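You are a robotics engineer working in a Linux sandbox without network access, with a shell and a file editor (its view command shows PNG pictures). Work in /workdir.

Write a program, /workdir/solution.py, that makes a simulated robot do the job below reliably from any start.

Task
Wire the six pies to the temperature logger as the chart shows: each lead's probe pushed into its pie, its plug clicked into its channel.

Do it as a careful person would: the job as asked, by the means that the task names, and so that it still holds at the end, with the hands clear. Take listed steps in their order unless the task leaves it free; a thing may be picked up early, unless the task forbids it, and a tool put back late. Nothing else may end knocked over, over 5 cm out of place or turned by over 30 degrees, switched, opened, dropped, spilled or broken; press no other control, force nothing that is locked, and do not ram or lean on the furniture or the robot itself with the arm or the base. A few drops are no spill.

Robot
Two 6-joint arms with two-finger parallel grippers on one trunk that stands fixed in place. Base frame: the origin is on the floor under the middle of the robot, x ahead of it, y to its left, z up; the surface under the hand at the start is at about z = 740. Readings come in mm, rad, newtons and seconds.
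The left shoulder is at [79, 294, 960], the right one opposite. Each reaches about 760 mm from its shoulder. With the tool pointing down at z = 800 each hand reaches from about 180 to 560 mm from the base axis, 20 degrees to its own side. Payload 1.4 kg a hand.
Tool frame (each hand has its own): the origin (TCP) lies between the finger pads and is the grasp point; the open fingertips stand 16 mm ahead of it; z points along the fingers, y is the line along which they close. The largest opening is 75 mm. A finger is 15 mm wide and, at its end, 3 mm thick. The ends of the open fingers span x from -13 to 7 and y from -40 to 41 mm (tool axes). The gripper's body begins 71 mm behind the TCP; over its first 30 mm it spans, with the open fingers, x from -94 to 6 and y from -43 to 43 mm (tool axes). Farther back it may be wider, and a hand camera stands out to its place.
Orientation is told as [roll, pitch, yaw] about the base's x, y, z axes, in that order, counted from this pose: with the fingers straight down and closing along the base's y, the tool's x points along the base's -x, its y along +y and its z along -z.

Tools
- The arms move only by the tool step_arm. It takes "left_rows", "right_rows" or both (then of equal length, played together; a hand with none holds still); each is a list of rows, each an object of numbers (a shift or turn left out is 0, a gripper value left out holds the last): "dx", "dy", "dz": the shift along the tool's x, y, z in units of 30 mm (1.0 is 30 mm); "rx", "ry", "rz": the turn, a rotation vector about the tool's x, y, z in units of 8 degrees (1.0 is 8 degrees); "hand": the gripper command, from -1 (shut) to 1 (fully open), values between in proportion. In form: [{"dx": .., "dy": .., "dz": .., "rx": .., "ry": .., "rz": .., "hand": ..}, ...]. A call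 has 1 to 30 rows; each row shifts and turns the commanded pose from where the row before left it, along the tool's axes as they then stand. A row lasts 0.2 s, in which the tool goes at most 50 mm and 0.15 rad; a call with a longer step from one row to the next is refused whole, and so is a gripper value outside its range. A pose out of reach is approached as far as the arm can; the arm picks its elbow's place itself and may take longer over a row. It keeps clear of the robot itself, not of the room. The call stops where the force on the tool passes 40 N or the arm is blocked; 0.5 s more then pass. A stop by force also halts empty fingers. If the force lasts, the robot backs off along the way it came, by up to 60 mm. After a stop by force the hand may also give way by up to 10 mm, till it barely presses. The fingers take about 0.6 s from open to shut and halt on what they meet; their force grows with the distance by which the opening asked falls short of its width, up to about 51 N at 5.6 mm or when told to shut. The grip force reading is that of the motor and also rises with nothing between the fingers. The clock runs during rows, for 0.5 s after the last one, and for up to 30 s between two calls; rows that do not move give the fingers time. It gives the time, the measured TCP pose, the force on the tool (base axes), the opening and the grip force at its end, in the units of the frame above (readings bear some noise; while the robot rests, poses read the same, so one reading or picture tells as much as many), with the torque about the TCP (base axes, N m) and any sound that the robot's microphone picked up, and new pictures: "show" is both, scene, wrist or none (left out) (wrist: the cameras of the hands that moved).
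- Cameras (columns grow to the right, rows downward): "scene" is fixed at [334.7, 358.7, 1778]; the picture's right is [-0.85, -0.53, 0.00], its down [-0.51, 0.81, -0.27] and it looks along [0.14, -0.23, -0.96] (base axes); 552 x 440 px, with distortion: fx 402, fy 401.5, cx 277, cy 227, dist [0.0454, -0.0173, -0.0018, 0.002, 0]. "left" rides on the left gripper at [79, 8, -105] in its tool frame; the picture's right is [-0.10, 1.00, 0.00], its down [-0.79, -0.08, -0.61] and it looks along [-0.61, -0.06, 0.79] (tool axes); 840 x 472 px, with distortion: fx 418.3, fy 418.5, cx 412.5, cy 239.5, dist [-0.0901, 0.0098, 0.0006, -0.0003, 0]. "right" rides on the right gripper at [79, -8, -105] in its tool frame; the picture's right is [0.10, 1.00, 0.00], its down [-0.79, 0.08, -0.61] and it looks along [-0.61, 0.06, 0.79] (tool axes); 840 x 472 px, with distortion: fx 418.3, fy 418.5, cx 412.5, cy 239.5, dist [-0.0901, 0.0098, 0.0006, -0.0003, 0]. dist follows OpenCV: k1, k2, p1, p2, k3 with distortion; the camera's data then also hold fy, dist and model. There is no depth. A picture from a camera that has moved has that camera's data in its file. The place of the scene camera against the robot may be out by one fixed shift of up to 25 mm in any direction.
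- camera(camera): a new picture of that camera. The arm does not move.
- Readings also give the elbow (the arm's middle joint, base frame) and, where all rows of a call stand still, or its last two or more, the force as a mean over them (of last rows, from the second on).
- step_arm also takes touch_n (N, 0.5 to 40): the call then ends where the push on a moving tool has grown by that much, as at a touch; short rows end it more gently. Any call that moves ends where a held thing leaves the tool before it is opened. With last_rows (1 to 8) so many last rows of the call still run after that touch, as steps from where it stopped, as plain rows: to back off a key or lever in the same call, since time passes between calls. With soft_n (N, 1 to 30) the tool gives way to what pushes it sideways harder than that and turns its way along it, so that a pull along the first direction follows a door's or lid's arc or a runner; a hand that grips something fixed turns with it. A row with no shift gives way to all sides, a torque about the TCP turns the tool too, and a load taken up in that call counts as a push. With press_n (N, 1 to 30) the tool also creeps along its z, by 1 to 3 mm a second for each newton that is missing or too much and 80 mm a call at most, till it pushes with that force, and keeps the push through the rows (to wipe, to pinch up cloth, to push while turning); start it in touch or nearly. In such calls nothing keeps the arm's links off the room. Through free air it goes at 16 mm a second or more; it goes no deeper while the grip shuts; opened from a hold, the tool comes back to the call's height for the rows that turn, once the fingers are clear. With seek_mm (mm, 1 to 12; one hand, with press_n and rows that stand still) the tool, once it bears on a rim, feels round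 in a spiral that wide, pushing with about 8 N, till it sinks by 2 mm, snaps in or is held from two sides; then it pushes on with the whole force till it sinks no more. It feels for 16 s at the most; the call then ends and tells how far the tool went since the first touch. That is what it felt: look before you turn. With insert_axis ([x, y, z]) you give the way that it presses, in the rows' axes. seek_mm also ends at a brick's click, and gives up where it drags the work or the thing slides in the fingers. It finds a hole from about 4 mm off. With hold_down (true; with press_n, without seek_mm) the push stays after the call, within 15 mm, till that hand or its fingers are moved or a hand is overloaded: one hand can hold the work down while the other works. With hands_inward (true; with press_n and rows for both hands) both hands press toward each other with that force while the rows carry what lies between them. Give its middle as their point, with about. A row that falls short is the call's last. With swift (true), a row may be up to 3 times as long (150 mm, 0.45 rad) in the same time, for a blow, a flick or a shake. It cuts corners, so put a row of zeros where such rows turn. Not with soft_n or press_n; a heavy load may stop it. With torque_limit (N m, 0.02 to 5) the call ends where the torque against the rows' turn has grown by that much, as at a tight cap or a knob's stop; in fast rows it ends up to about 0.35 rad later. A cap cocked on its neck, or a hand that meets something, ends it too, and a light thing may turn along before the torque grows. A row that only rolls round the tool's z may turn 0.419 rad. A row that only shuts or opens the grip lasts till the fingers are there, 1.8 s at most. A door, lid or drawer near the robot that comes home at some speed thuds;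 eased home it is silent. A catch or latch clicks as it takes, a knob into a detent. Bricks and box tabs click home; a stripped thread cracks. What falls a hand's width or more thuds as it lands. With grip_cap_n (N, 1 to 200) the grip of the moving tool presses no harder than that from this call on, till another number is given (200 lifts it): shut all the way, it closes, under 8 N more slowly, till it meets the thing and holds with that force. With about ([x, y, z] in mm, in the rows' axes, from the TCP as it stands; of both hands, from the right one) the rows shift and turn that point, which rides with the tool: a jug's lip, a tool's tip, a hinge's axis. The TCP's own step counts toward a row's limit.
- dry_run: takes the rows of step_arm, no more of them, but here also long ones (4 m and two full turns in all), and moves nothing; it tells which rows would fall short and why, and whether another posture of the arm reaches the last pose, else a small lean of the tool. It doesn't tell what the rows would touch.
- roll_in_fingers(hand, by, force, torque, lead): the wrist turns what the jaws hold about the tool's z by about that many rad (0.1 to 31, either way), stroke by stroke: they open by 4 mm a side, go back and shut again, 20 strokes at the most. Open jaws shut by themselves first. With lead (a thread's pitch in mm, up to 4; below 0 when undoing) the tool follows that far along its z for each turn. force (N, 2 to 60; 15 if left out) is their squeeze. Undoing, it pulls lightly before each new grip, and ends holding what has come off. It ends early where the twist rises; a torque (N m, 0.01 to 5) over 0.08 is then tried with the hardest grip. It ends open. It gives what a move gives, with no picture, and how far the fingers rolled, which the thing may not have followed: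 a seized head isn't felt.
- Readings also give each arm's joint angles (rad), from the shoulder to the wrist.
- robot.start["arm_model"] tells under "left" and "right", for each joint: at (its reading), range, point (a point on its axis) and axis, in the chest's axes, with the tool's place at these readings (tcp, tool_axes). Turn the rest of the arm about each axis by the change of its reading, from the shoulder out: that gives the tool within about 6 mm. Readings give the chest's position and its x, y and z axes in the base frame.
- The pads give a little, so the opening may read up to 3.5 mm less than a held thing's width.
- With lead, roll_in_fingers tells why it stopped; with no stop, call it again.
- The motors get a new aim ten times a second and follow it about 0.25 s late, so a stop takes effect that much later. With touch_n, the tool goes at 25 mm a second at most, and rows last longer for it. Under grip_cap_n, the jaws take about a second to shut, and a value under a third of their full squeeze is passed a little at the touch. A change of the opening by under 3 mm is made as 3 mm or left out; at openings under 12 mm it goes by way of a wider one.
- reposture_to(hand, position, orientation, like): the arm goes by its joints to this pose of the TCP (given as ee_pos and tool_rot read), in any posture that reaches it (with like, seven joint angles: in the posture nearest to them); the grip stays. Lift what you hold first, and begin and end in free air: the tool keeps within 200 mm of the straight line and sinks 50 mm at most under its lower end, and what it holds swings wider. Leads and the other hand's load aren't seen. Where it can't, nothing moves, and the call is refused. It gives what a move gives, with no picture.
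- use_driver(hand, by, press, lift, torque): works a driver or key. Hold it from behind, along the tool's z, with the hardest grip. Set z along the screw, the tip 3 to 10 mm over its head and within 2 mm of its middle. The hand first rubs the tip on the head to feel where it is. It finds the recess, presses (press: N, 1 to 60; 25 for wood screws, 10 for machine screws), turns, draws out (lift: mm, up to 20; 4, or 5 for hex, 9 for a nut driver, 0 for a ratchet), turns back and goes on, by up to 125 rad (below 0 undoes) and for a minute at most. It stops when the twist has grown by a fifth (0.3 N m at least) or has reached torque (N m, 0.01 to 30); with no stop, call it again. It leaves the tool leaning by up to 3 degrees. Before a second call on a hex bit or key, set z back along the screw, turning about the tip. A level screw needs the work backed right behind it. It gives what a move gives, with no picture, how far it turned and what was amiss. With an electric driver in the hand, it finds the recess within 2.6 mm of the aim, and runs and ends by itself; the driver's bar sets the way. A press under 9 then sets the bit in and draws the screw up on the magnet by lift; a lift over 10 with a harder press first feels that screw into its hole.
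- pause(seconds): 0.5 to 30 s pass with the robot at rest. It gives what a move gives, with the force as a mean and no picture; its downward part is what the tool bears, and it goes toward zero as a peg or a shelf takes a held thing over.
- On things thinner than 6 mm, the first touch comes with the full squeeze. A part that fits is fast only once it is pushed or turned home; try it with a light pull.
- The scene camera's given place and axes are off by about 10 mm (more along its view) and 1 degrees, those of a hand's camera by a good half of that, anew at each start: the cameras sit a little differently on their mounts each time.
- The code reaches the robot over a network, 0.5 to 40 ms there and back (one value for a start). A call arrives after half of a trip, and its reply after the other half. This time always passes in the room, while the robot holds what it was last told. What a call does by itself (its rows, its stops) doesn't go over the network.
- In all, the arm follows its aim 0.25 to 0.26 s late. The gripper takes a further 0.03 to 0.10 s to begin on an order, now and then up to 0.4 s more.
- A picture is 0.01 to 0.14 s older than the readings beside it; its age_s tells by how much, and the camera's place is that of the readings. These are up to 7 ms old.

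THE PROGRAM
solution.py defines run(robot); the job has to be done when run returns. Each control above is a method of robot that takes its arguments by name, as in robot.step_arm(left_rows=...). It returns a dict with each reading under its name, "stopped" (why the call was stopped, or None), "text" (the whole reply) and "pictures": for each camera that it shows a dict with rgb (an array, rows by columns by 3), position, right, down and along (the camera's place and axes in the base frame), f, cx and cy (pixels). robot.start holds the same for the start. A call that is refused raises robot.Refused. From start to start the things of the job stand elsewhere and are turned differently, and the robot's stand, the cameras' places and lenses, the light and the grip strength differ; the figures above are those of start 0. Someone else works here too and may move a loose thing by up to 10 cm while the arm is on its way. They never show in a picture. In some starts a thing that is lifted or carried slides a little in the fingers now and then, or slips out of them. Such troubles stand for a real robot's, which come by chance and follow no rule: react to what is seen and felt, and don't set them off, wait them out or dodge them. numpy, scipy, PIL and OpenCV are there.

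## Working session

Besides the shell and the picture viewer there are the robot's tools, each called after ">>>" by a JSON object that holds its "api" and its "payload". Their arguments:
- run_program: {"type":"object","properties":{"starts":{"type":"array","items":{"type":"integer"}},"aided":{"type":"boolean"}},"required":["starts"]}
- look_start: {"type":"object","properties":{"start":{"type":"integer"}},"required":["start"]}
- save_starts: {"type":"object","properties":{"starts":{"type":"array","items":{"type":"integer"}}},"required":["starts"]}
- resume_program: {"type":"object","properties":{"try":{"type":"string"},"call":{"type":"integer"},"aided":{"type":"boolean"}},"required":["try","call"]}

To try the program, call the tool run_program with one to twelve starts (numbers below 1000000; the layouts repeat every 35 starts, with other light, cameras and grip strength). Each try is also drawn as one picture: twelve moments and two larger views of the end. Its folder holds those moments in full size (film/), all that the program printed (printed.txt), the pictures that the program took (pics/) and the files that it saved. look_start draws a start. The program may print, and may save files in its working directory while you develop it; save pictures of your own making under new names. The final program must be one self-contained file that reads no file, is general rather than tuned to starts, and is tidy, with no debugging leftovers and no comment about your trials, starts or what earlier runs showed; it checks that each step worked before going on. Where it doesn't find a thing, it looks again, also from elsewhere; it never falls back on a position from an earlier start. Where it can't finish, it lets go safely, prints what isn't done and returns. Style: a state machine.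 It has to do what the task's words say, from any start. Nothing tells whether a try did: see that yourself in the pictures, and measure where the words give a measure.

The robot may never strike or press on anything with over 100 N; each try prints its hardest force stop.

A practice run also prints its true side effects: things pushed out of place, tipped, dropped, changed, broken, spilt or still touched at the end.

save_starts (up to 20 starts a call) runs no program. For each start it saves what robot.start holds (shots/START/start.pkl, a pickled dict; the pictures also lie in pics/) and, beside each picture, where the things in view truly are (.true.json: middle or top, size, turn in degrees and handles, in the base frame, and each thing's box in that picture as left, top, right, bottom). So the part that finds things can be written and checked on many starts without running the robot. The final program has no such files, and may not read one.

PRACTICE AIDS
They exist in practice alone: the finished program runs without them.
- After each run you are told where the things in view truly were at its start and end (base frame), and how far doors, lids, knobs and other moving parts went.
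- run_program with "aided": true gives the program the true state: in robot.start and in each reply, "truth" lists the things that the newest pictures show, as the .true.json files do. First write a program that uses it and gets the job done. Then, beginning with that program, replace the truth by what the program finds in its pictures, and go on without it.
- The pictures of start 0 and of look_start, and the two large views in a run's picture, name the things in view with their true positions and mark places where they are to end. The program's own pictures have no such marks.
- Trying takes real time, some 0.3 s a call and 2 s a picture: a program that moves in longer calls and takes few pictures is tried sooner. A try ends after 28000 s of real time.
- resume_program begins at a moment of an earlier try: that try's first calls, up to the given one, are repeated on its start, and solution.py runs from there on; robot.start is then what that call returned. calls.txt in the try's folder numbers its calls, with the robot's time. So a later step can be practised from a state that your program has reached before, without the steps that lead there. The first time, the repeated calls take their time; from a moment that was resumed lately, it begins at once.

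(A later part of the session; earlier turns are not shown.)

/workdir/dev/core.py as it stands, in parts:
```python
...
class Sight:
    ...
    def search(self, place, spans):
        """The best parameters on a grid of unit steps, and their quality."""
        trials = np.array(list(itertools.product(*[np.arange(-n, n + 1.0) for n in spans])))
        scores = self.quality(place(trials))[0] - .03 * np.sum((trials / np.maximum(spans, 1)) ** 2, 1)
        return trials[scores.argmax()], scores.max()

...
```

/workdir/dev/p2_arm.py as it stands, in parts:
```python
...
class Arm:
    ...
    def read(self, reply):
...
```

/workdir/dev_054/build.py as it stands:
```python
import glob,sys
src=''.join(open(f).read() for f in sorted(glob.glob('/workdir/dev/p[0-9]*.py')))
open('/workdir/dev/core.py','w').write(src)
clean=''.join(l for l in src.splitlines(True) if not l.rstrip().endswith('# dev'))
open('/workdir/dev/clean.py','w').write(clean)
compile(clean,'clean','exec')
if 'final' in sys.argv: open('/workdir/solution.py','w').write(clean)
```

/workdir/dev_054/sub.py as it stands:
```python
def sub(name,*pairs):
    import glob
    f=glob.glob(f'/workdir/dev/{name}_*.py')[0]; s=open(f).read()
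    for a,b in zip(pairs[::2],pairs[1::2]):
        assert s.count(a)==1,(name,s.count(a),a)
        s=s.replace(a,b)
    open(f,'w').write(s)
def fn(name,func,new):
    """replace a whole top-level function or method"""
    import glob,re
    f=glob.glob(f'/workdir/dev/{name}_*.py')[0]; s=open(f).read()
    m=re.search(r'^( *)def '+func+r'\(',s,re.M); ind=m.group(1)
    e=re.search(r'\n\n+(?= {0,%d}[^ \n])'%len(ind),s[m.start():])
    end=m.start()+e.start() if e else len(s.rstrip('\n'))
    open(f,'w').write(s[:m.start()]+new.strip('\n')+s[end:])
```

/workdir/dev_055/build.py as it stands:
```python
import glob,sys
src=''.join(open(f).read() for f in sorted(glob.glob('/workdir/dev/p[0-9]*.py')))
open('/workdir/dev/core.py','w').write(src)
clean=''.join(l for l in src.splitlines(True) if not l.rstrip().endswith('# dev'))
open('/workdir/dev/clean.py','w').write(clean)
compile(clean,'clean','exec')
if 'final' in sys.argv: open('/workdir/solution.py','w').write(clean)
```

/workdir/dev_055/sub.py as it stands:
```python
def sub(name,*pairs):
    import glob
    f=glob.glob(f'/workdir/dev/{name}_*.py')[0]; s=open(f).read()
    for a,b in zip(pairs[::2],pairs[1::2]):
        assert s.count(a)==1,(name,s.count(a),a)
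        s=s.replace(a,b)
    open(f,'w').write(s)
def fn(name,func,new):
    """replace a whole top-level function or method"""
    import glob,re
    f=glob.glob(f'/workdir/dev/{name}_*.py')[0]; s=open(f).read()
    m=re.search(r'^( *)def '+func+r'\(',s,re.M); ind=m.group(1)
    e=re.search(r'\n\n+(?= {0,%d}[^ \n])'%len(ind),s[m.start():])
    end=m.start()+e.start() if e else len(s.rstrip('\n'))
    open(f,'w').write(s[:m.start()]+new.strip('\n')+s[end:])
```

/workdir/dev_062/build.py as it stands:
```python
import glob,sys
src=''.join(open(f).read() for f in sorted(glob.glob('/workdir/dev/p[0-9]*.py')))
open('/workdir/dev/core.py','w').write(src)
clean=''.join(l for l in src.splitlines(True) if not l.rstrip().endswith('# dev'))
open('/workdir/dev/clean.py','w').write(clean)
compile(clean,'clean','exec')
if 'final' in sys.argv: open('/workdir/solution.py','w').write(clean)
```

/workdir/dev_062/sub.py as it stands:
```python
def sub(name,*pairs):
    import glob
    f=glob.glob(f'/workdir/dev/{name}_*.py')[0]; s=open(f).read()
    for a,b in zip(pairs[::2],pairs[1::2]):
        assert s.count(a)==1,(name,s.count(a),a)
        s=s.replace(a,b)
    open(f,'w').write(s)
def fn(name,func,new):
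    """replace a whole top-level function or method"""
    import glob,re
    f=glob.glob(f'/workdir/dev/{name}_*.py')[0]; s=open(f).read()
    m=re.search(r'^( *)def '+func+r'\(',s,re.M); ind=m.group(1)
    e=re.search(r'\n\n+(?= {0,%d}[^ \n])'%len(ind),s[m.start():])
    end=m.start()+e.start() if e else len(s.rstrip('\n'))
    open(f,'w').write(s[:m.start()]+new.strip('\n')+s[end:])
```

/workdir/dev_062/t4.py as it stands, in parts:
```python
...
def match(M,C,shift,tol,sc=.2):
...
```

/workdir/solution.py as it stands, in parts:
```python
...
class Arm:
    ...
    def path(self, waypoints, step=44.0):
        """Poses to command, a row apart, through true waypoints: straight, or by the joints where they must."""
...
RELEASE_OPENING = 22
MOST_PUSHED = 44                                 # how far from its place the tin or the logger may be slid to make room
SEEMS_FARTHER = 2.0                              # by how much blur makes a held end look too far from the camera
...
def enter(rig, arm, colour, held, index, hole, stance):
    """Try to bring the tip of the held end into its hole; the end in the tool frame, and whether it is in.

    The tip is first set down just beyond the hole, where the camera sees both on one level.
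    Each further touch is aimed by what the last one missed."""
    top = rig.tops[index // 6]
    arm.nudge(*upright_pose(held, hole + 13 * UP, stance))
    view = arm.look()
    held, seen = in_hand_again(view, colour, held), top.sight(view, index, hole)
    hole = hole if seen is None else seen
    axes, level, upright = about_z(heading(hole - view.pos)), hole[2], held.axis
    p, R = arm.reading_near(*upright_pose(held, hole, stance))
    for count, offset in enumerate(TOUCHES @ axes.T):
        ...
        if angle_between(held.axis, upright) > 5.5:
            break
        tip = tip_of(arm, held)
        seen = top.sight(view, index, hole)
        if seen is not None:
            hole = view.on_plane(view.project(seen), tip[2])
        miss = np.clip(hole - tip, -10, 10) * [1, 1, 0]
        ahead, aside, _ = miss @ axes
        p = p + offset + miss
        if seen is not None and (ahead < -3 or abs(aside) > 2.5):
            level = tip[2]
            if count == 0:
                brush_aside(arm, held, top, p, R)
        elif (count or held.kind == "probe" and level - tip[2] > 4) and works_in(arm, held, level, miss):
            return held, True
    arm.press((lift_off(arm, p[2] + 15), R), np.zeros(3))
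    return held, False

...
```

View /workdir/tmp/m.png

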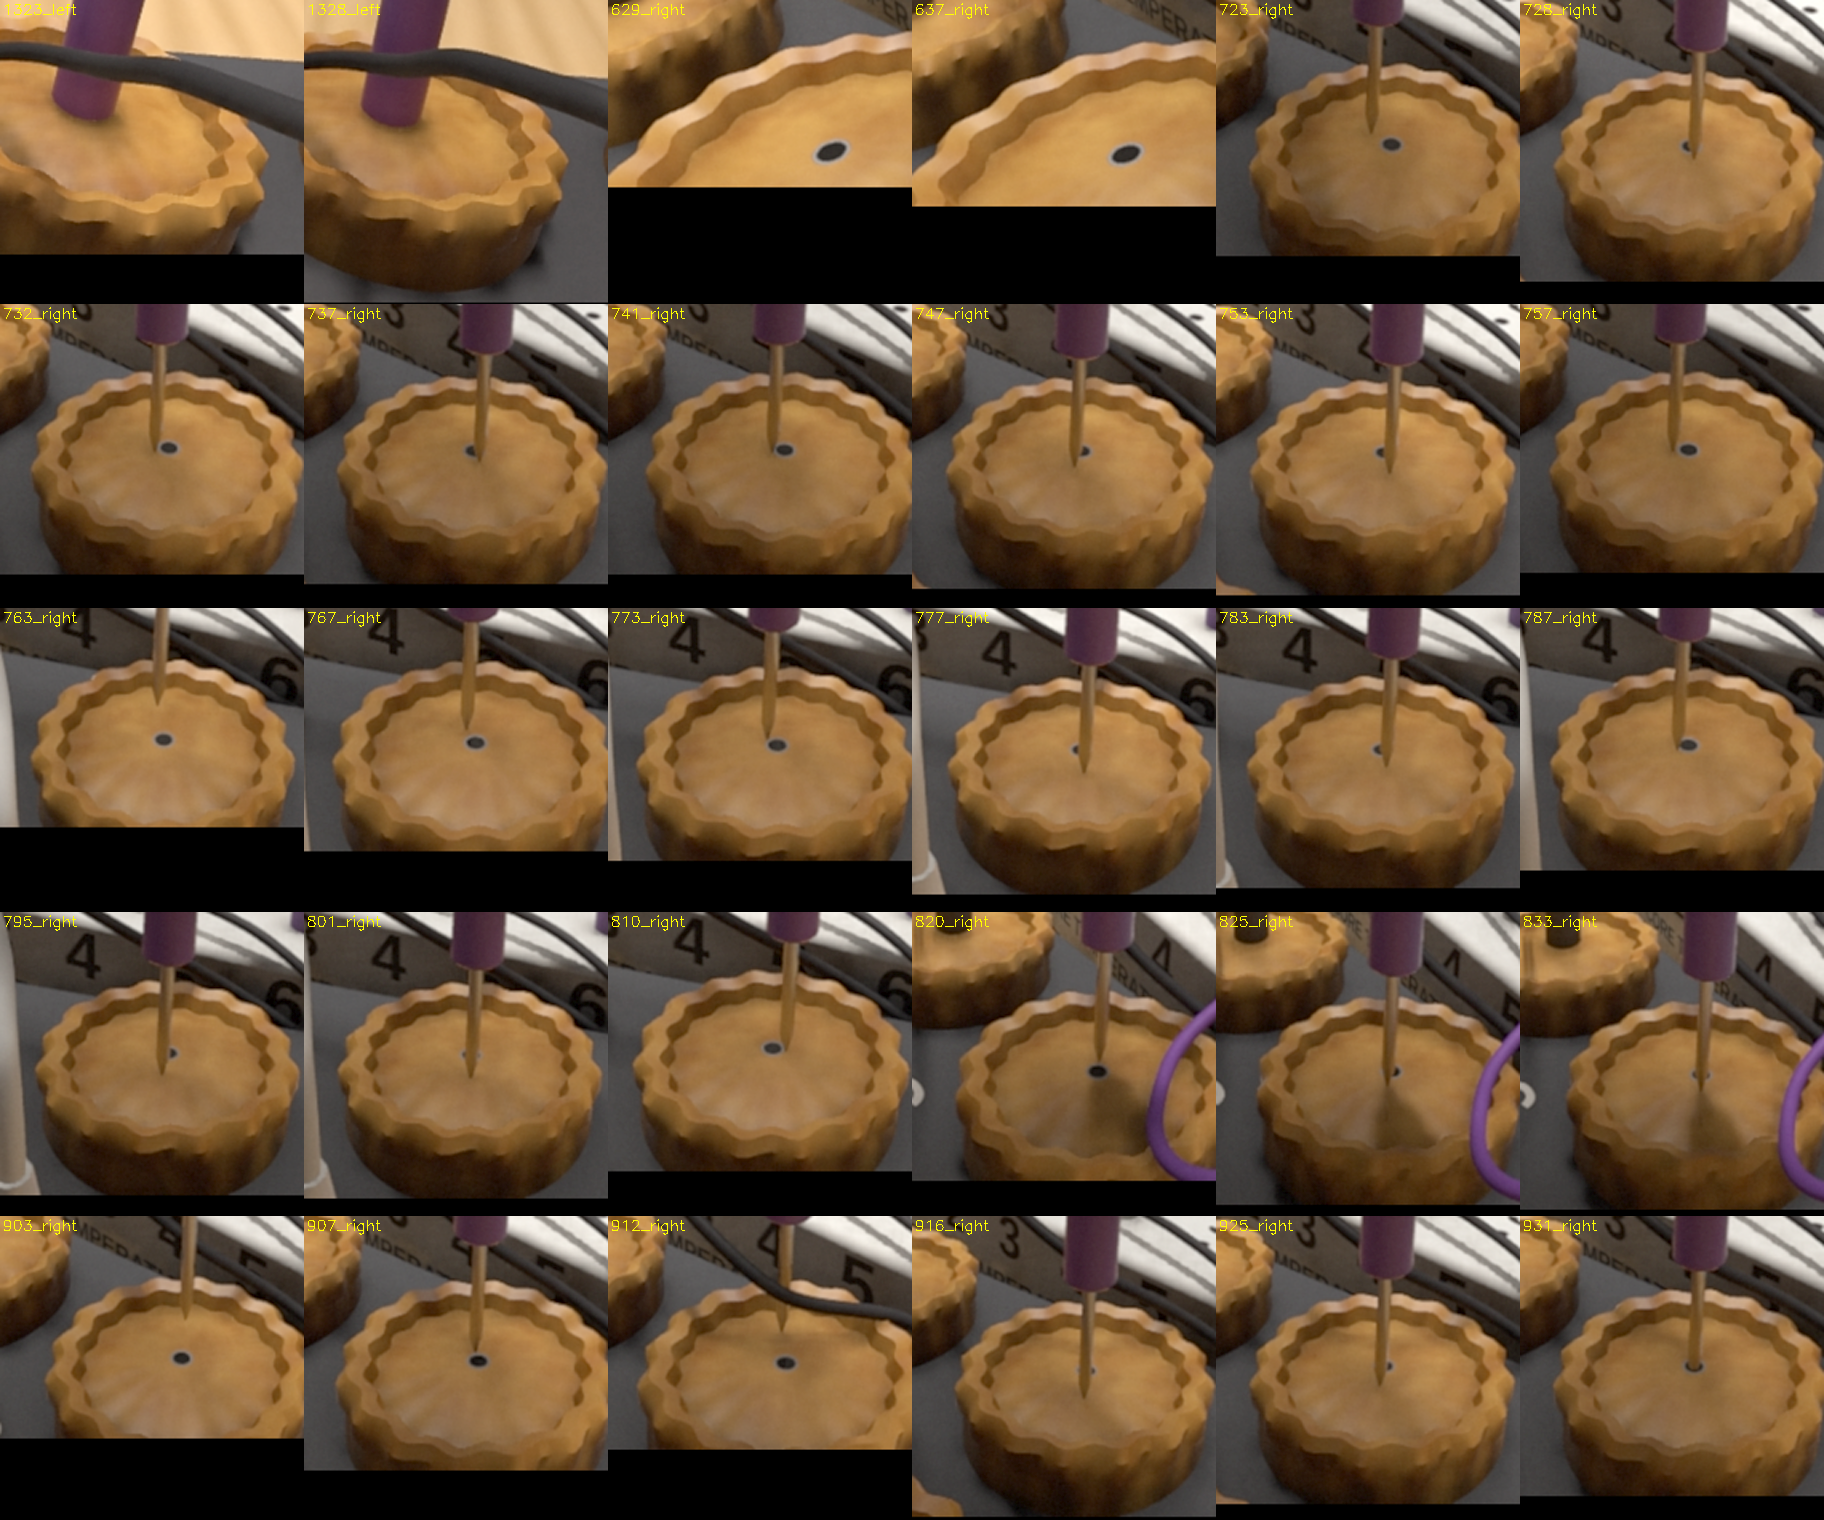

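```bash
cd /workdir; cat > dev/t93.py <<'EOF'
import sys,re,glob,numpy as np
TO=np.array([[5, 0, 0], [0, 0, 0], [0, 0, 0], [-2, 0, 0], [2, 0, 0], [-4, 1, 0], [-6, 0, 0], [4, -1, 0]])
P=[]
for d in sorted(sum((glob.glob(f'runs/{r}_*') for r in sys.argv[1:]),[])):
    try: L=open(d+'/log.txt').read().split('\n')
    except OSError: continue
    pos={}
    for l in open(d+'/trace.txt'):
        m=re.match(r'(\d+) \S+ step_arm \{.*?\} \[(.*?)\]',l)
        if m: pos[int(m.group(1))]=np.array(eval(m.group(2)))
    prev=None;stir=False
    for l in L:
        m=re.search(r'STATE (\w+)',l)
        if m: tag=m.group(1); prev=None
        if '] stir' in l: stir=True
        m=re.search(r'\[(\d+) .*touch (\d) miss (\S+) (\S+) seen (\w+) depth (\S+) by reading \[(.*?)\]',l)
        if m:
            cur=(int(m.group(2)),float(m.group(3)),float(m.group(4)),float(m.group(6)),[float(x) for x in m.group(7).split()],pos.get(int(m.group(1))-1))
            if prev and cur[0]==prev[0]+1: P.append((d[5:],tag,prev,cur,stir))
            prev=cur;stir=False
for kind in('probe','plug'):
  for k in (0,1):
    for lo,hi in((0,1),(1,2),(2,3),(3,5),(5,11)):
        r=[p for p in P if kind in p[1] and min(p[2][0],1)==k and lo<=abs(p[2][2])<hi]
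        if not r: continue
        s=np.sign([p[2][2] for p in r]); nxt=s*[p[3][2] for p in r]; mv=s*[p[2][4][1]-p[3][4][1] for p in r]
        print(kind,'after touch',k,f'|aside| {lo}-{hi} n',len(r),'prev',np.mean([abs(p[2][2]) for p in r]).round(1),'next (same sign +)',np.percentile(nxt,[5,25,50,75,95]).round(1),'mean',nxt.mean().round(2),'in',np.mean([p[3][3]>2 for p in r]).round(2))
for kind in('probe','plug'):
    for lo,hi in((-11,-3),(-3,-1),(-1,1),(1,3),(3,5),(5,14)):
        r=[p for p in P if kind in p[1] and p[2][0]==1 and lo<=p[2][1]<hi]
        if r: print(kind,f'ahead {lo}..{hi} n',len(r),'next',np.percentile([p[3][1] for p in r],[5,25,50,75,95]).round(1),'in',np.mean([p[3][3]>2 for p in r]).round(2))
EOF
python3 dev/t93.py 054 055 059 060 062
```

```text
probe after touch 0 |aside| 0-1 n 137 prev 0.5 next (same sign +) [-2.2 -0.5  0.   0.3  1.6] mean -0.09 in 0.58
probe after touch 0 |aside| 1-2 n 117 prev 1.4 next (same sign +) [-1.1 -0.3  0.   0.2  0.8] mean -0.06 in 0.69
probe after touch 0 |aside| 2-3 n 70 prev 2.4 next (same sign +) [-1.5 -0.5  0.   0.5  0.9] mean -0.07 in 0.56
probe after touch 0 |aside| 3-5 n 36 prev 3.6 next (same sign +) [-3.  -1.1 -0.8  0.   1. ] mean -0.77 in 0.42
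probe after touch 0 |aside| 5-11 n 4 prev 5.7 next (same sign +) [-1.  -0.8 -0.6 -0.3  0.3] mean -0.48 in 0.75
probe after touch 1 |aside| 0-1 n 64 prev 0.4 next (same sign +) [-2.5 -1.  -0.   0.1  1.2] mean -0.4 in 0.17
probe after touch 1 |aside| 1-2 n 40 prev 1.4 next (same sign +) [-3.  -2.1 -0.8  0.   0.9] mean -0.88 in 0.32
probe after touch 1 |aside| 2-3 n 52 prev 2.4 next (same sign +) [-3.8 -2.6 -1.3  0.   0.8] mean -1.38 in 0.15
probe after touch 1 |aside| 3-5 n 17 prev 3.4 next (same sign +) [-2.8 -2.3 -1.5 -0.5  1.7] mean -1.19 in 0.12
plug after touch 0 |aside| 0-1 n 133 prev 0.4 next (same sign +) [-1.6 -0.2  0.   0.3  0.9] mean -0.05 in 0.6
plug after touch 0 |aside| 1-2 n 86 prev 1.4 next (same sign +) [-2.  -0.4 -0.1  0.1  1.1] mean -0.18 in 0.8
plug after touch 0 |aside| 2-3 n 76 prev 2.4 next (same sign +) [-2.  -0.4 -0.1  0.1  0.5] mean -0.28 in 0.71
plug after touch 0 |aside| 3-5 n 64 prev 3.6 next (same sign +) [-1.8 -0.5 -0.2  0.3  0.7] mean -0.21 in 0.69
plug after touch 0 |aside| 5-11 n 7 prev 6.2 next (same sign +) [-4.4 -3.8 -2.7  0.   6.3] mean -0.86 in 0.14
plug after touch 1 |aside| 0-1 n 104 prev 0.1 next (same sign +) [-0.4  0.   0.   0.   0.3] mean 0.03 in 0.45
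plug after touch 1 |aside| 1-2 n 29 prev 1.3 next (same sign +) [-1.  -0.1  0.   0.   0.3] mean -0.08 in 0.48
plug after touch 1 |aside| 2-3 n 9 prev 2.4 next (same sign +) [-2.  -1.6 -0.4  0.   0.3] mean -0.67 in 0.44
plug after touch 1 |aside| 3-5 n 10 prev 3.7 next (same sign +) [-4.4 -3.3 -2.  -0.2  0.4] mean -1.94 in 0.1
plug after touch 1 |aside| 5-11 n 6 prev 8.9 next (same sign +) [8.9 8.9 8.9 8.9 8.9] mean 8.9 in 0.0
probe ahead -11..-3 n 3 next [-5.8 -3.1  0.4  0.7  0.9] in 0.33
probe ahead -3..-1 n 8 next [0.  0.4 2.2 2.8 4.6] in 0.25
probe ahead -1..1 n 23 next [-1.  -0.   0.7  1.2  6.2] in 0.13
probe ahead 1..3 n 20 next [-1.6 -0.4  0.2  1.1  2.7] in 0.05
probe ahead 3..5 n 3 next [2.  2.6 3.5 4.9 6. ] in 1.0
plug ahead -11..-3 n 2 next [0.2 1.2 2.3 3.4 4.4] in 1.0
plug ahead -3..-1 n 10 next [ 1.3  2.6  5.3  8.1 10.4] in 0.9
plug ahead -1..1 n 34 next [-1.9  0.   0.   1.1  5.5] in 0.44
plug ahead 1..3 n 1 next [3. 3. 3. 3. 3.] in 1.0
plug ahead 5..14 n 2 next [ 6.2  7.2  8.4  9.7 10.7] in 0.0
```

```bash
cd /workdir; cp -r dev dev_064; cat > tmp/e.py <<'EOF'
import sys; sys.path.insert(0,'/workdir/dev')
from sub import *
sub('p7','''        p = p + offset + miss
''','''        p = p + offset + miss - (count > 0) * np.clip(.4 * (offset + miss), -1.5, 1.5)
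''','''    Each further touch is aimed by what the last one missed."""''',
'''    Each further touch is aimed by what the last one missed, less a share for the tip's slipping away from the hole."""''')
sub('p5','MOST_PUSHED = 44 ','MOST_PUSHED = 42 ')
EOF
python3 tmp/e.py; python3 dev/build.py; cp tmp/stub_full.py solution.py
for r in 054 055 059 060 062 064; do echo -n "$r: "; ls runs | grep "^$r" | sed 's/.*start//' | awk '{printf "%d ",$1%35}'; echo; done
```

```text
054: 0 3 6 7 11 13 19 22 28 31 32 32 
055: 0 3 4 6 7 11 13 19 22 28 31 32 
059: 1 2 5 8 9 10 12 14 15 16 17 18 
060: 12 20 21 23 24 25 26 27 29 30 33 34 
062: 0 3 4 6 8 10 19 20 25 28 31 32 
064: 0 4 6 7 9 12 15 18 20 28 32 34 
```

>>> {"api": "run_program", "payload": {"starts": [1051,1052,1055,1057,1061,1063,1064,1066,1067,1069,1072,1081], "aided": true}}

```text
start 1051: the program ran to its end; ended at 969 s after 1079 calls; force stops 1, the hardest at 40 N; side effects: none; picture: runs/065_start1051/film.png
truly, at the start (base frame, mm): red lead middle [410.0, 470.0, 743.0]; red probe middle [276.0, 465.0, 746.0], turned -80.0 degrees; red plug middle [288.0, 429.0, 746.0], turned -80.0 degrees; blue lead middle [503.0, 339.0, 744.0]; blue probe middle [375.0, 386.0, 746.0], turned -102.0 degrees; blue plug middle [378.0, 345.0, 746.0], turned -106.0 degrees; green lead middle [436.0, 317.0, 743.0]; green probe middle [303.0, 304.0, 746.0], turned -76.0 degrees; green plug middle [317.0, 269.0, 746.0], turned -77.0 degrees; black lead middle [473.0, -164.0, 743.0]; black probe middle [342.0, -135.0, 746.0], turned -94.0 degrees; black plug middle [345.0, -174.0, 746.0], turned -94.0 degrees; white lead middle [365.0, -208.0, 743.0]; white probe middle [238.0, -165.0, 746.0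], turned -101.0 degrees; white plug middle [237.0, -203.0, 746.0], turned -101.0 degrees; purple lead middle [431.0, -257.0, 744.0]
truly, at the end (base frame, mm): red lead middle [402.0, 112.0, 838.0]; red probe middle [288.0, 144.0, 798.0], turned -121.0 degrees; red plug middle [472.0, 88.0, 807.0], turned 17.0 degrees; blue lead middle [450.0, 105.0, 831.0]; blue probe middle [370.0, 143.0, 798.0], turned -114.0 degrees; blue plug middle [472.0, 16.0, 807.0], turned 100.0 degrees; green lead middle [406.0, 99.0, 822.0]; green probe middle [287.0, 62.0, 798.0], turned -6.0 degrees; green plug middle [472.0, 160.0, 807.0], turned -92.0 degrees; black lead middle [430.0, 154.0, 817.0]; black probe middle [369.0, 61.0, 798.0], turned -47.0 degrees; black plug middle [472.0, 124.0, 807.0], turned -25.0 degrees; white lead middle [399.0, 41.0, 823.0]; white probe middle [286.0, -20.0, 798.0], turned -22.0 degrees; white plug middle [472.0, 52.0, 807.0], turned -33.0 degrees; purple lead middle [427.0, -16.0, 820.0]
all six pies are wired

start 1052: the program ran to its end; ended at 958 s after 1072 calls; force stops 1, the hardest at 40 N; side effects: none; picture: runs/065_start1052/film.png
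truly, at the start (base frame, mm): red lead middle [527.0, 357.0, 744.0]; red probe middle [400.0, 395.0, 746.0], turned -97.0 degrees; red plug middle [398.0, 360.0, 746.0], turned -98.0 degrees; blue lead middle [461.0, 359.0, 743.0]; blue probe middle [343.0, 296.0, 746.0], turned -54.0 degrees; blue plug middle [370.0, 269.0, 746.0], turned -54.0 degrees; green lead middle [406.0, 145.0, 743.0]; green probe middle [290.0, 212.0, 746.0], turned -112.0 degrees; green plug middle [281.0, 175.0, 746.0], turned -112.0 degrees; black lead middle [411.0, -266.0, 743.0]; black probe middle [282.0, -230.0, 746.0], turned -97.0 degrees; black plug middle [283.0, -269.0, 746.0], turned -97.0 degrees; white lead middle [420.0, -354.0, 743.0]; white probe middle [289.0, -326.0, 746.0], turned -94.0 degrees; white plug middle [292.0, -364.0, 746.0], turned -94.0 degrees; purple lead middle [522.0, -450.0, 743.0]
truly, at the end (base frame, mm): red lead middle [347.0, 7.0, 835.0]; red probe middle [231.0, 51.0, 798.0], turned -88.0 degrees; red plug middle [416.0, -14.0, 807.0], turned -56.0 degrees; blue lead middle [382.0, -36.0, 818.0]; blue plug middle [418.0, -86.0, 807.0], turned -41.0 degrees; green lead middle [326.0, 36.0, 825.0]; green probe middle [237.0, -31.0, 798.0], turned 128.0 degrees; green plug middle [414.0, 58.0, 807.0], turned -83.0 degrees; black lead middle [386.0, 60.0, 814.0]; black probe middle [319.0, -24.0, 798.0], turned -42.0 degrees; black plug middle [415.0, 22.0, 807.0], turned -48.0 degrees; white lead middle [348.0, -25.0, 828.0]; white probe middle [243.0, -112.0, 798.0], turned -48.0 degrees; white plug middle [417.0, -50.0, 807.0], turned -38.0 degrees; purple lead middle [369.0, -54.0, 824.0]; purple probe middle [325.0, -106.0, 798.0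], turned -80.0 degrees
all six pies are wired

start 1055: the program ran to its end; ended at 993 s after 1078 calls; force stops 0; side effects: none; picture: runs/065_start1055/film.png
truly, at the start (base frame, mm): red lead middle [557.0, 320.0, 743.0]; red probe middle [450.0, 402.0, 746.0], turned -119.0 degrees; red plug middle [437.0, 365.0, 746.0], turned -119.0 degrees; blue lead middle [498.0, 238.0, 743.0]; blue probe middle [380.0, 301.0, 746.0], turned -110.0 degrees; blue plug middle [373.0, 264.0, 746.0], turned -110.0 degrees; green lead middle [440.0, 161.0, 743.0]; green probe middle [309.0, 191.0, 746.0], turned -94.0 degrees; green plug middle [312.0, 152.0, 746.0], turned -94.0 degrees; black lead middle [576.0, -204.0, 743.0]; black probe middle [442.0, -206.0, 746.0], turned -81.0 degrees; black plug middle [454.0, -243.0, 746.0], turned -81.0 degrees; white lead middle [571.0, -337.0, 743.0]; white probe middle [443.0, -298.0, 746.0], turned -98.0 degrees; white plug middle [443.0, -336.0, 746.0], turned -98.0 degrees; purple lead middle [514.0, -440.0, 743.0]
truly, at the end (base frame, mm): red lead middle [428.0, -19.0, 838.0]; red probe middle [348.0, 69.0, 798.0], turned -114.0 degrees; red plug middle [520.0, -19.0, 807.0], turned -92.0 degrees; blue lead middle [518.0, -14.0, 830.0]; blue probe middle [429.0, 61.0, 798.0], turned -110.0 degrees; blue plug middle [519.0, -91.0, 807.0], turned -76.0 degrees; green lead middle [467.0, 44.0, 822.0]; green probe middle [340.0, -13.0, 798.0], turned -152.0 degrees; green plug middle [521.0, 53.0, 807.0], turned -103.0 degrees; black lead middle [498.0, 52.0, 812.0]; black probe middle [422.0, -20.0, 798.0], turned -59.0 degrees; black plug middle [521.0, 17.0, 807.0], turned -39.0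 degrees; white lead middle [451.0, -25.0, 830.0]; white probe middle [333.0, -94.0, 798.0], turned -63.0 degrees; white plug middle [520.0, -55.0, 807.0], turned -44.0 degrees; purple lead middle [475.0, -108.0, 819.0]
all six pies are wired

start 1057: the program ran to its end; ended at 945 s after 1058 calls; force stops 1, the hardest at 40 N; side effects: none; picture: runs/065_start1057/film.png
truly, at the start (base frame, mm): red lead middle [412.0, 420.0, 743.0]; red probe middle [288.0, 470.0, 746.0], turned -104.0 degrees; red plug middle [285.0, 432.0, 746.0], turned -104.0 degrees; blue lead middle [559.0, 332.0, 743.0]; blue probe middle [440.0, 394.0, 746.0], turned -112.0 degrees; blue plug middle [433.0, 354.0, 746.0], turned -108.0 degrees; green lead middle [419.0, 258.0, 743.0]; green probe middle [293.0, 305.0, 746.0], turned -102.0 degrees; green plug middle [291.0, 266.0, 746.0], turned -102.0 degrees; black lead middle [432.0, -165.0, 743.0]; black probe middle [311.0, -138.0, 746.0], turned -112.0 degrees; black plug middle [303.0, -175.0, 746.0], turned -112.0 degrees; white lead middle [541.0, -215.0, 743.0]; white probe middle [410.0, -187.0, 746.0], turned -94.0 degrees; white plug middle [414.0, -225.0, 746.0], turned -94.0 degrees; purple lead middle [436.0, -277.0, 743.0]
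truly, at the end (base frame, mm): red lead middle [473.0, 138.0, 833.0]; red probe middle [354.0, 151.0, 798.0], turned -111.0 degrees; red plug middle [532.0, 102.0, 807.0], turned 11.0 degrees; blue lead middle [533.0, 94.0, 834.0]; blue probe middle [436.0, 151.0, 798.0], turned -97.0 degrees; blue plug middle [533.0, 30.0, 807.0], turned -74.0 degrees; green lead middle [471.0, 125.0, 826.0]; green probe middle [354.0, 69.0, 798.0], turned 38.0 degrees; green plug middle [531.0, 174.0, 807.0], turned -87.0 degrees; black lead middle [487.0, 163.0, 816.0]; black probe middle [436.0, 69.0, 798.0], turned -50.0 degrees; black plug middle [531.0, 138.0, 807.0], turned 9.0 degrees; white lead middle [463.0, 72.0, 829.0]; white probe middle [354.0, -13.0, 798.0], turned -60.0 degrees; white plug middle [533.0, 66.0, 807.0], turned -35.0 degrees; purple lead middle [522.0, -45.0, 812.0]
all six pies are wired

start 1061: the program ran to its end; ended at 958 s after 1062 calls; force stops 0; side effects: none; picture: runs/065_start1061/film.png
truly, at the start (base frame, mm): red lead middle [447.0, 508.0, 743.0]; red probe middle [317.0, 476.0, 746.0], turned -68.0 degrees; red plug middle [337.0, 443.0, 746.0], turned -68.0 degrees; blue lead middle [442.0, 279.0, 743.0]; blue probe middle [329.0, 343.0, 746.0], turned -120.0 degrees; blue plug middle [315.0, 307.0, 746.0], turned -120.0 degrees; green lead middle [548.0, 191.0, 743.0]; green probe middle [428.0, 237.0, 746.0], turned -114.0 degrees; green plug middle [419.0, 199.0, 746.0], turned -114.0 degrees; black lead middle [512.0, -218.0, 742.0]; black probe middle [420.0, -198.0, 746.0], turned -104.0 degrees; black plug middle [416.0, -236.0, 746.0], turned -104.0 degrees; white lead middle [379.0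, -239.0, 743.0]; white probe middle [266.0, -167.0, 746.0], turned -114.0 degrees; white plug middle [256.0, -204.0, 746.0], turned -114.0 degrees; purple lead middle [542.0, -316.0, 743.0]
truly, at the end (base frame, mm): red lead middle [378.0, 71.0, 816.0]; red probe middle [275.0, 97.0, 798.0], turned -160.0 degrees; red plug middle [467.0, 38.0, 807.0], turned 71.0 degrees; blue lead middle [439.0, 17.0, 833.0]; blue probe middle [357.0, 100.0, 798.0], turned -113.0 degrees; blue plug middle [469.0, -34.0, 807.0], turned -106.0 degrees; green lead middle [369.0, 84.0, 831.0]; green probe middle [278.0, 15.0, 798.0], turned 107.0 degrees; green plug middle [466.0, 110.0, 807.0], turned -126.0 degrees; black lead middle [438.0, 99.0, 834.0]; black probe middle [360.0, 18.0, 798.0], turned -56.0 degrees; black plug middle [467.0, 74.0, 807.0], turned -2.0 degrees; white lead middle [398.0, -6.0, 822.0]; white probe middle [281.0, -67.0, 798.0], turned -8.0 degrees; white plug middle [469.0, 2.0, 807.0], turned -9.0 degrees; purple lead middle [441.0, -89.0, 808.0]
all six pies are wired

start 1063: the program ran to its end; ended at 1003 s after 1101 calls; force stops 0; side effects: none; picture: runs/065_start1063/film.png
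truly, at the start (base frame, mm): red lead middle [372.0, 471.0, 743.0]; red probe middle [250.0, 527.0, 746.0], turned -106.0 degrees; red plug middle [245.0, 489.0, 746.0], turned -106.0 degrees; blue lead middle [511.0, 408.0, 744.0]; blue probe middle [385.0, 449.0, 746.0], turned -97.0 degrees; blue plug middle [383.0, 414.0, 746.0], turned -99.0 degrees; green lead middle [447.0, 378.0, 743.0]; green probe middle [316.0, 349.0, 746.0], turned -69.0 degrees; green plug middle [336.0, 316.0, 746.0], turned -69.0 degrees; black lead middle [449.0, -96.0, 743.0]; black probe middle [317.0, -74.0, 746.0], turned -91.0 degrees; black plug middle [322.0, -111.0, 746.0], turned -89.0 degrees; white lead middle [421.0, -134.0, 743.0]; white probe middle [290.0, -163.0, 746.0], turned -69.0 degrees; white plug middle [310.0, -196.0, 746.0], turned -69.0 degrees; purple lead middle [497.0, -276.0, 743.0]
truly, at the end (base frame, mm): red lead middle [405.0, 175.0, 815.0]; red probe middle [303.0, 172.0, 798.0], turned -132.0 degrees; red plug middle [483.0, 117.0, 807.0], turned 20.0 degrees; blue lead middle [469.0, 92.0, 836.0]; blue probe middle [385.0, 172.0, 798.0], turned -129.0 degrees; blue plug middle [486.0, 45.0, 807.0], turned -68.0 degrees; green lead middle [413.0, 152.0, 827.0]; green probe middle [303.0, 90.0, 798.0], turned 138.0 degrees; green plug middle [479.0, 189.0, 807.0], turned -120.0 degrees; black lead middle [451.0, 92.0, 809.0]; black probe middle [385.0, 90.0, 798.0], turned -56.0 degrees; black plug middle [481.0, 153.0, 807.0], turned -52.0 degrees; white lead middle [449.0, 63.0, 824.0]; white probe middle [303.0, 8.0, 798.0], turned -84.0 degrees; white plug middle [484.0, 81.0, 807.0], turned 174.0 degrees; purple lead middle [432.0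, 8.0, 818.0]
all six pies are wired

start 1064: the program ran to its end; ended at 958 s after 1069 calls; force stops 0; side effects: none; picture: runs/065_start1064/film.png
truly, at the start (base frame, mm): red lead middle [548.0, 406.0, 743.0]; red probe middle [414.0, 399.0, 746.0], turned -79.0 degrees; red plug middle [427.0, 363.0, 746.0], turned -79.0 degrees; blue lead middle [463.0, 213.0, 743.0]; blue probe middle [329.0, 226.0, 746.0], turned -87.0 degrees; blue plug middle [337.0, 188.0, 746.0], turned -87.0 degrees; green lead middle [590.0, 133.0, 742.0]; green probe middle [486.0, 137.0, 746.0], turned -86.0 degrees; green plug middle [495.0, 99.0, 746.0], turned -86.0 degrees; black lead middle [507.0, -284.0, 743.0]; black probe middle [379.0, -244.0, 746.0], turned -99.0 degrees; black plug middle [379.0, -283.0, 746.0], turned -99.0 degrees; white lead middle [402.0, -384.0, 743.0]; white probe middle [297.0, -300.0, 746.0], turned -120.0 degrees; white plug middle [283.0, -336.0, 746.0], turned -120.0 degrees; purple lead middle [479.0, -544.0, 743.0]
truly, at the end (base frame, mm): red lead middle [430.0, -70.0, 831.0]; red probe middle [350.0, 9.0, 798.0], turned -121.0 degrees; red plug middle [520.0, -51.0, 807.0], turned -83.0 degrees; blue lead middle [523.0, -25.0, 859.0]; blue probe middle [431.0, 7.0, 798.0], turned -113.0 degrees; blue plug middle [519.0, -123.0, 807.0], turned 13.0 degrees; green lead middle [475.0, -10.0, 840.0]; green probe middle [347.0, -72.0, 798.0], turned -157.0 degrees; green plug middle [521.0, 21.0, 807.0], turned -106.0 degrees; black lead middle [501.0, 11.0, 820.0]; black probe middle [429.0, -75.0, 798.0], turned -64.0 degrees; black plug middle [520.0, -15.0, 807.0], turned -39.0 degrees; white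 lead middle [461.0, -141.0, 804.0]; white probe middle [345.0, -154.0, 798.0], turned -72.0 degrees; white plug middle [520.0, -87.0, 807.0], turned -24.0 degrees; purple lead middle [498.0, -168.0, 804.0]
all six pies are wired

start 1066: the program ran to its end; ended at 990 s after 1060 calls; force stops 0; side effects: none; picture: runs/065_start1066/film.png
truly, at the start (base frame, mm): red lead middle [526.0, 412.0, 743.0]; red probe middle [393.0, 397.0, 746.0], turned -76.0 degrees; red plug middle [408.0, 362.0, 746.0], turned -76.0 degrees; blue lead middle [506.0, 307.0, 743.0]; blue probe middle [373.0, 328.0, 746.0], turned -91.0 degrees; blue plug middle [379.0, 290.0, 746.0], turned -91.0 degrees; green lead middle [488.0, 131.0, 743.0]; green probe middle [383.0, 203.0, 746.0], turned -128.0 degrees; green plug middle [364.0, 169.0, 746.0], turned -128.0 degrees; black lead middle [483.0, -208.0, 744.0]; black probe middle [347.0, -206.0, 746.0], turned -71.0 degrees; black plug middle [365.0, -240.0, 746.0], turned -71.0 degrees; white lead middle [382.0, -225.0, 743.0]; white probe middle [249.0, -245.0, 746.0], turned -73.0 degrees; white plug middle [266.0, -280.0, 746.0], turned -73.0 degrees; purple lead middle [381.0, -463.0, 743.0]
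truly, at the end (base frame, mm): red lead middle [411.0, 17.0, 845.0]; red probe middle [285.0, 49.0, 798.0], turned -131.0 degrees; red plug middle [475.0, -15.0, 807.0], turned 7.0 degrees; blue lead middle [446.0, -32.0, 834.0]; blue probe middle [367.0, 52.0, 798.0], turned -114.0 degrees; blue plug middle [469.0, -86.0, 807.0], turned -79.0 degrees; green lead middle [405.0, 35.0, 826.0]; green probe middle [288.0, -33.0, 798.0], turned -167.0 degrees; green plug middle [481.0, 57.0, 807.0], turned -103.0 degrees; black lead middle [455.0, 49.0, 814.0]; black probe middle [370.0, -30.0, 798.0], turned -57.0 degrees; black plug middle [478.0, 21.0, 807.0], turned -65.0 degrees; white lead middle [411.0, -39.0, 830.0]; white probe middle [290.0, -115.0, 798.0], turned -26.0 degrees; white plug middle [472.0, -51.0, 807.0], turned -44.0 degrees; purple lead middle [415.0, -123.0, 816.0]
all six pies are wired

start 1067: the program ran to its end; ended at 1028 s after 1100 calls; force stops 0; side effects: none; picture: runs/065_start1067/film.png
truly, at the start (base frame, mm): red lead middle [463.0, 435.0, 743.0]; red probe middle [329.0, 451.0, 746.0], turned -88.0 degrees; red plug middle [336.0, 413.0, 746.0], turned -88.0 degrees; blue lead middle [467.0, 363.0, 743.0]; blue probe middle [334.0, 368.0, 746.0], turned -84.0 degrees; blue plug middle [344.0, 331.0, 746.0], turned -84.0 degrees; green lead middle [475.0, 279.0, 743.0]; green probe middle [346.0, 242.0, 746.0], turned -65.0 degrees; green plug middle [367.0, 210.0, 746.0], turned -65.0 degrees; black lead middle [441.0, -189.0, 743.0]; black probe middle [317.0, -138.0, 746.0], turned -104.0 degrees; black plug middle [314.0, -176.0, 746.0], turned -104.0 degrees; white lead middle [358.0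, -271.0, 743.0]; white probe middle [224.0, -265.0, 746.0], turned -84.0 degrees; white plug middle [234.0, -302.0, 746.0], turned -84.0 degrees; purple lead middle [423.0, -429.0, 743.0]
truly, at the end (base frame, mm): red lead middle [332.0, 19.0, 840.0]; red probe middle [252.0, 117.0, 798.0], turned -156.0 degrees; red plug middle [425.0, 48.0, 807.0], turned -19.0 degrees; blue lead middle [391.0, 23.0, 823.0]; blue probe middle [334.0, 118.0, 798.0], turned -150.0 degrees; blue plug middle [427.0, -25.0, 810.0], turned -76.0 degrees; green lead middle [353.0, 28.0, 832.0]; green probe middle [253.0, 35.0, 798.0], turned 103.0 degrees; green plug middle [423.0, 119.0, 807.0], turned -124.0 degrees; black lead middle [383.0, 124.0, 815.0]; black probe middle [335.0, 36.0, 798.0], turned -16.0 degrees; black plug middle [424.0, 83.0, 807.0], turned -24.0 degrees; white lead middle [375.0, -19.0, 816.0]; white probe middle [254.0, -47.0, 798.0], turned -15.0 degrees; white plug middle [427.0, 11.0, 807.0], turned -38.0 degrees; purple lead middle [405.0, -64.0, 816.0]
all six pies are wired

start 1069: the program ran to its end; ended at 1030 s after 1128 calls; force stops 0; side effects: none; picture: runs/065_start1069/film.png
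truly, at the start (base frame, mm): red lead middle [385.0, 367.0, 743.0]; red probe middle [267.0, 433.0, 746.0], turned -111.0 degrees; red plug middle [260.0, 395.0, 746.0], turned -111.0 degrees; blue lead middle [402.0, 318.0, 744.0]; blue probe middle [272.0, 345.0, 746.0], turned -102.0 degrees; blue plug middle [275.0, 313.0, 746.0], turned -94.0 degrees; green lead middle [487.0, 126.0, 743.0]; green probe middle [390.0, 218.0, 746.0], turned -125.0 degrees; green plug middle [373.0, 184.0, 746.0], turned -125.0 degrees; black lead middle [388.0, -177.0, 743.0]; black probe middle [254.0, -187.0, 746.0], turned -77.0 degrees; black plug middle [268.0, -222.0, 746.0], turned -77.0 degrees; white lead middle [452.0, -241.0, 743.0]; white probe middle [321.0, -270.0, 746.0], turned -69.0 degrees; white plug middle [340.0, -304.0, 746.0], turned -69.0 degrees; purple lead middle [465.0, -354.0, 743.0]
truly, at the end (base frame, mm): red lead middle [406.0, 68.0, 819.0]; red probe middle [297.0, 83.0, 798.0], turned -126.0 degrees; red plug middle [465.0, 5.0, 807.0], turned -64.0 degrees; blue lead middle [465.0, 4.0, 826.0]; blue probe middle [379.0, 79.0, 798.0], turned -111.0 degrees; blue plug middle [467.0, -67.0, 807.0], turned -78.0 degrees; green lead middle [406.0, 62.0, 830.0]; green probe middle [293.0, 1.0, 798.0], turned 176.0 degrees; green plug middle [465.0, 77.0, 807.0], turned -100.0 degrees; black lead middle [450.0, 76.0, 817.0]; black probe middle [375.0, -3.0, 798.0], turned -52.0 degrees; black plug middle [465.0, 41.0, 807.0], turned -62.0 degrees; white lead middle [396.0, -7.0, 827.0]; white probe middle [289.0, -81.0, 798.0], turned -35.0 degrees; white plug middle [467.0, -31.0, 807.0], turned -8.0 degrees; purple lead middle [426.0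, -89.0, 820.0]
all six pies are wired

start 1072: the program ran to its end; ended at 1042 s after 1180 calls; force stops 1, the hardest at 40 N; side effects: none; picture: runs/065_start1072/film.png
truly, at the start (base frame, mm): red lead middle [498.0, 353.0, 743.0]; red probe middle [372.0, 398.0, 746.0], turned -101.0 degrees; red plug middle [370.0, 359.0, 746.0], turned -101.0 degrees; blue lead middle [353.0, 269.0, 743.0]; blue probe middle [219.0, 275.0, 746.0], turned -84.0 degrees; blue plug middle [229.0, 238.0, 746.0], turned -84.0 degrees; green lead middle [465.0, 171.0, 743.0]; green probe middle [333.0, 149.0, 746.0], turned -72.0 degrees; green plug middle [351.0, 115.0, 746.0], turned -72.0 degrees; black lead middle [448.0, -241.0, 743.0]; black probe middle [314.0, -252.0, 746.0], turned -57.0 degrees; black plug middle [340.0, -280.0, 746.0], turned -57.0 degrees; white lead middle [378.0, -361.0, 743.0]; white probe middle [244.0, -369.0, 746.0], turned -78.0 degrees; white plug middle [257.0, -405.0, 746.0], turned -78.0 degrees; purple lead middle [347.0, -533.0, 743.0]
truly, at the end (base frame, mm): red lead middle [324.0, -92.0, 845.0]; red plug middle [422.0, -62.0, 807.0], turned -1.0 degrees; blue lead middle [391.0, -60.0, 833.0]; blue probe middle [321.0, 3.0, 798.0], turned -125.0 degrees; blue plug middle [422.0, -134.0, 807.0], turned -44.0 degrees; green lead middle [360.0, -39.0, 843.0]; green probe middle [238.0, -79.0, 798.0], turned 125.0 degrees; green plug middle [422.0, 10.0, 807.0], turned -111.0 degrees; black lead middle [421.0, -11.0, 834.0]; black probe middle [320.0, -79.0, 798.0], turned -48.0 degrees; black plug middle [422.0, -26.0, 807.0], turned -56.0 degrees; white lead middle [357.0, -81.0, 827.0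]; white probe middle [238.0, -161.0, 798.0], turned -64.0 degrees; white plug middle [422.0, -98.0, 807.0], turned -14.0 degrees; purple lead middle [391.0, -155.0, 822.0]; purple probe middle [320.0, -161.0, 798.0], turned -105.0 degrees
all six pies are wired

start 1081: the program ran to its end; ended at 1006 s after 1113 calls; force stops 0; side effects: none; picture: runs/065_start1081/film.png
truly, at the start (base frame, mm): red lead middle [446.0, 317.0, 743.0]; red probe middle [325.0, 382.0, 746.0], turned -112.0 degrees; red plug middle [324.0, 342.0, 746.0], turned -107.0 degrees; blue lead middle [449.0, 243.0, 743.0]; blue probe middle [320.0, 282.0, 746.0], turned -101.0 degrees; blue plug middle [322.0, 244.0, 746.0], turned -95.0 degrees; green lead middle [540.0, 118.0, 743.0]; green probe middle [430.0, 195.0, 746.0], turned -116.0 degrees; green plug middle [419.0, 158.0, 746.0], turned -116.0 degrees; black lead middle [447.0, -178.0, 743.0]; black probe middle [313.0, -186.0, 746.0], turned -78.0 degrees; black plug middle [327.0, -222.0, 746.0], turned -78.0 degrees; white lead middle [578.0, -228.0, 743.0]; white probe middle [445.0, -215.0, 746.0], turned -87.0 degrees; white plug middle [452.0, -253.0, 746.0], turned -87.0 degrees; purple lead middle [443.0, -416.0, 743.0]
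truly, at the end (base frame, mm): red lead middle [460.0, 53.0, 827.0]; red probe middle [344.0, 59.0, 798.0], turned -144.0 degrees; red plug middle [530.0, -9.0, 807.0], turned -20.0 degrees; blue lead middle [519.0, 12.0, 840.0]; blue probe middle [426.0, 60.0, 798.0], turned -142.0 degrees; blue plug middle [526.0, -81.0, 807.0], turned -44.0 degrees; green lead middle [467.0, 40.0, 824.0]; green probe middle [346.0, -23.0, 798.0], turned 178.0 degrees; green plug middle [535.0, 63.0, 807.0], turned -131.0 degrees; black lead middle [508.0, 58.0, 810.0]; black probe middle [428.0, -22.0, 798.0], turned -60.0 degrees; black plug middle [532.0, 27.0, 807.0], turned -68.0 degrees; white lead middle [458.0, -26.0, 829.0]; white probe middle [347.0, -105.0, 798.0], turned -69.0 degrees; white plug middle [528.0, -45.0, 807.0], turned -44.0 degrees; purple lead middle [504.0, -126.0, 804.0]
all six pies are wired
```

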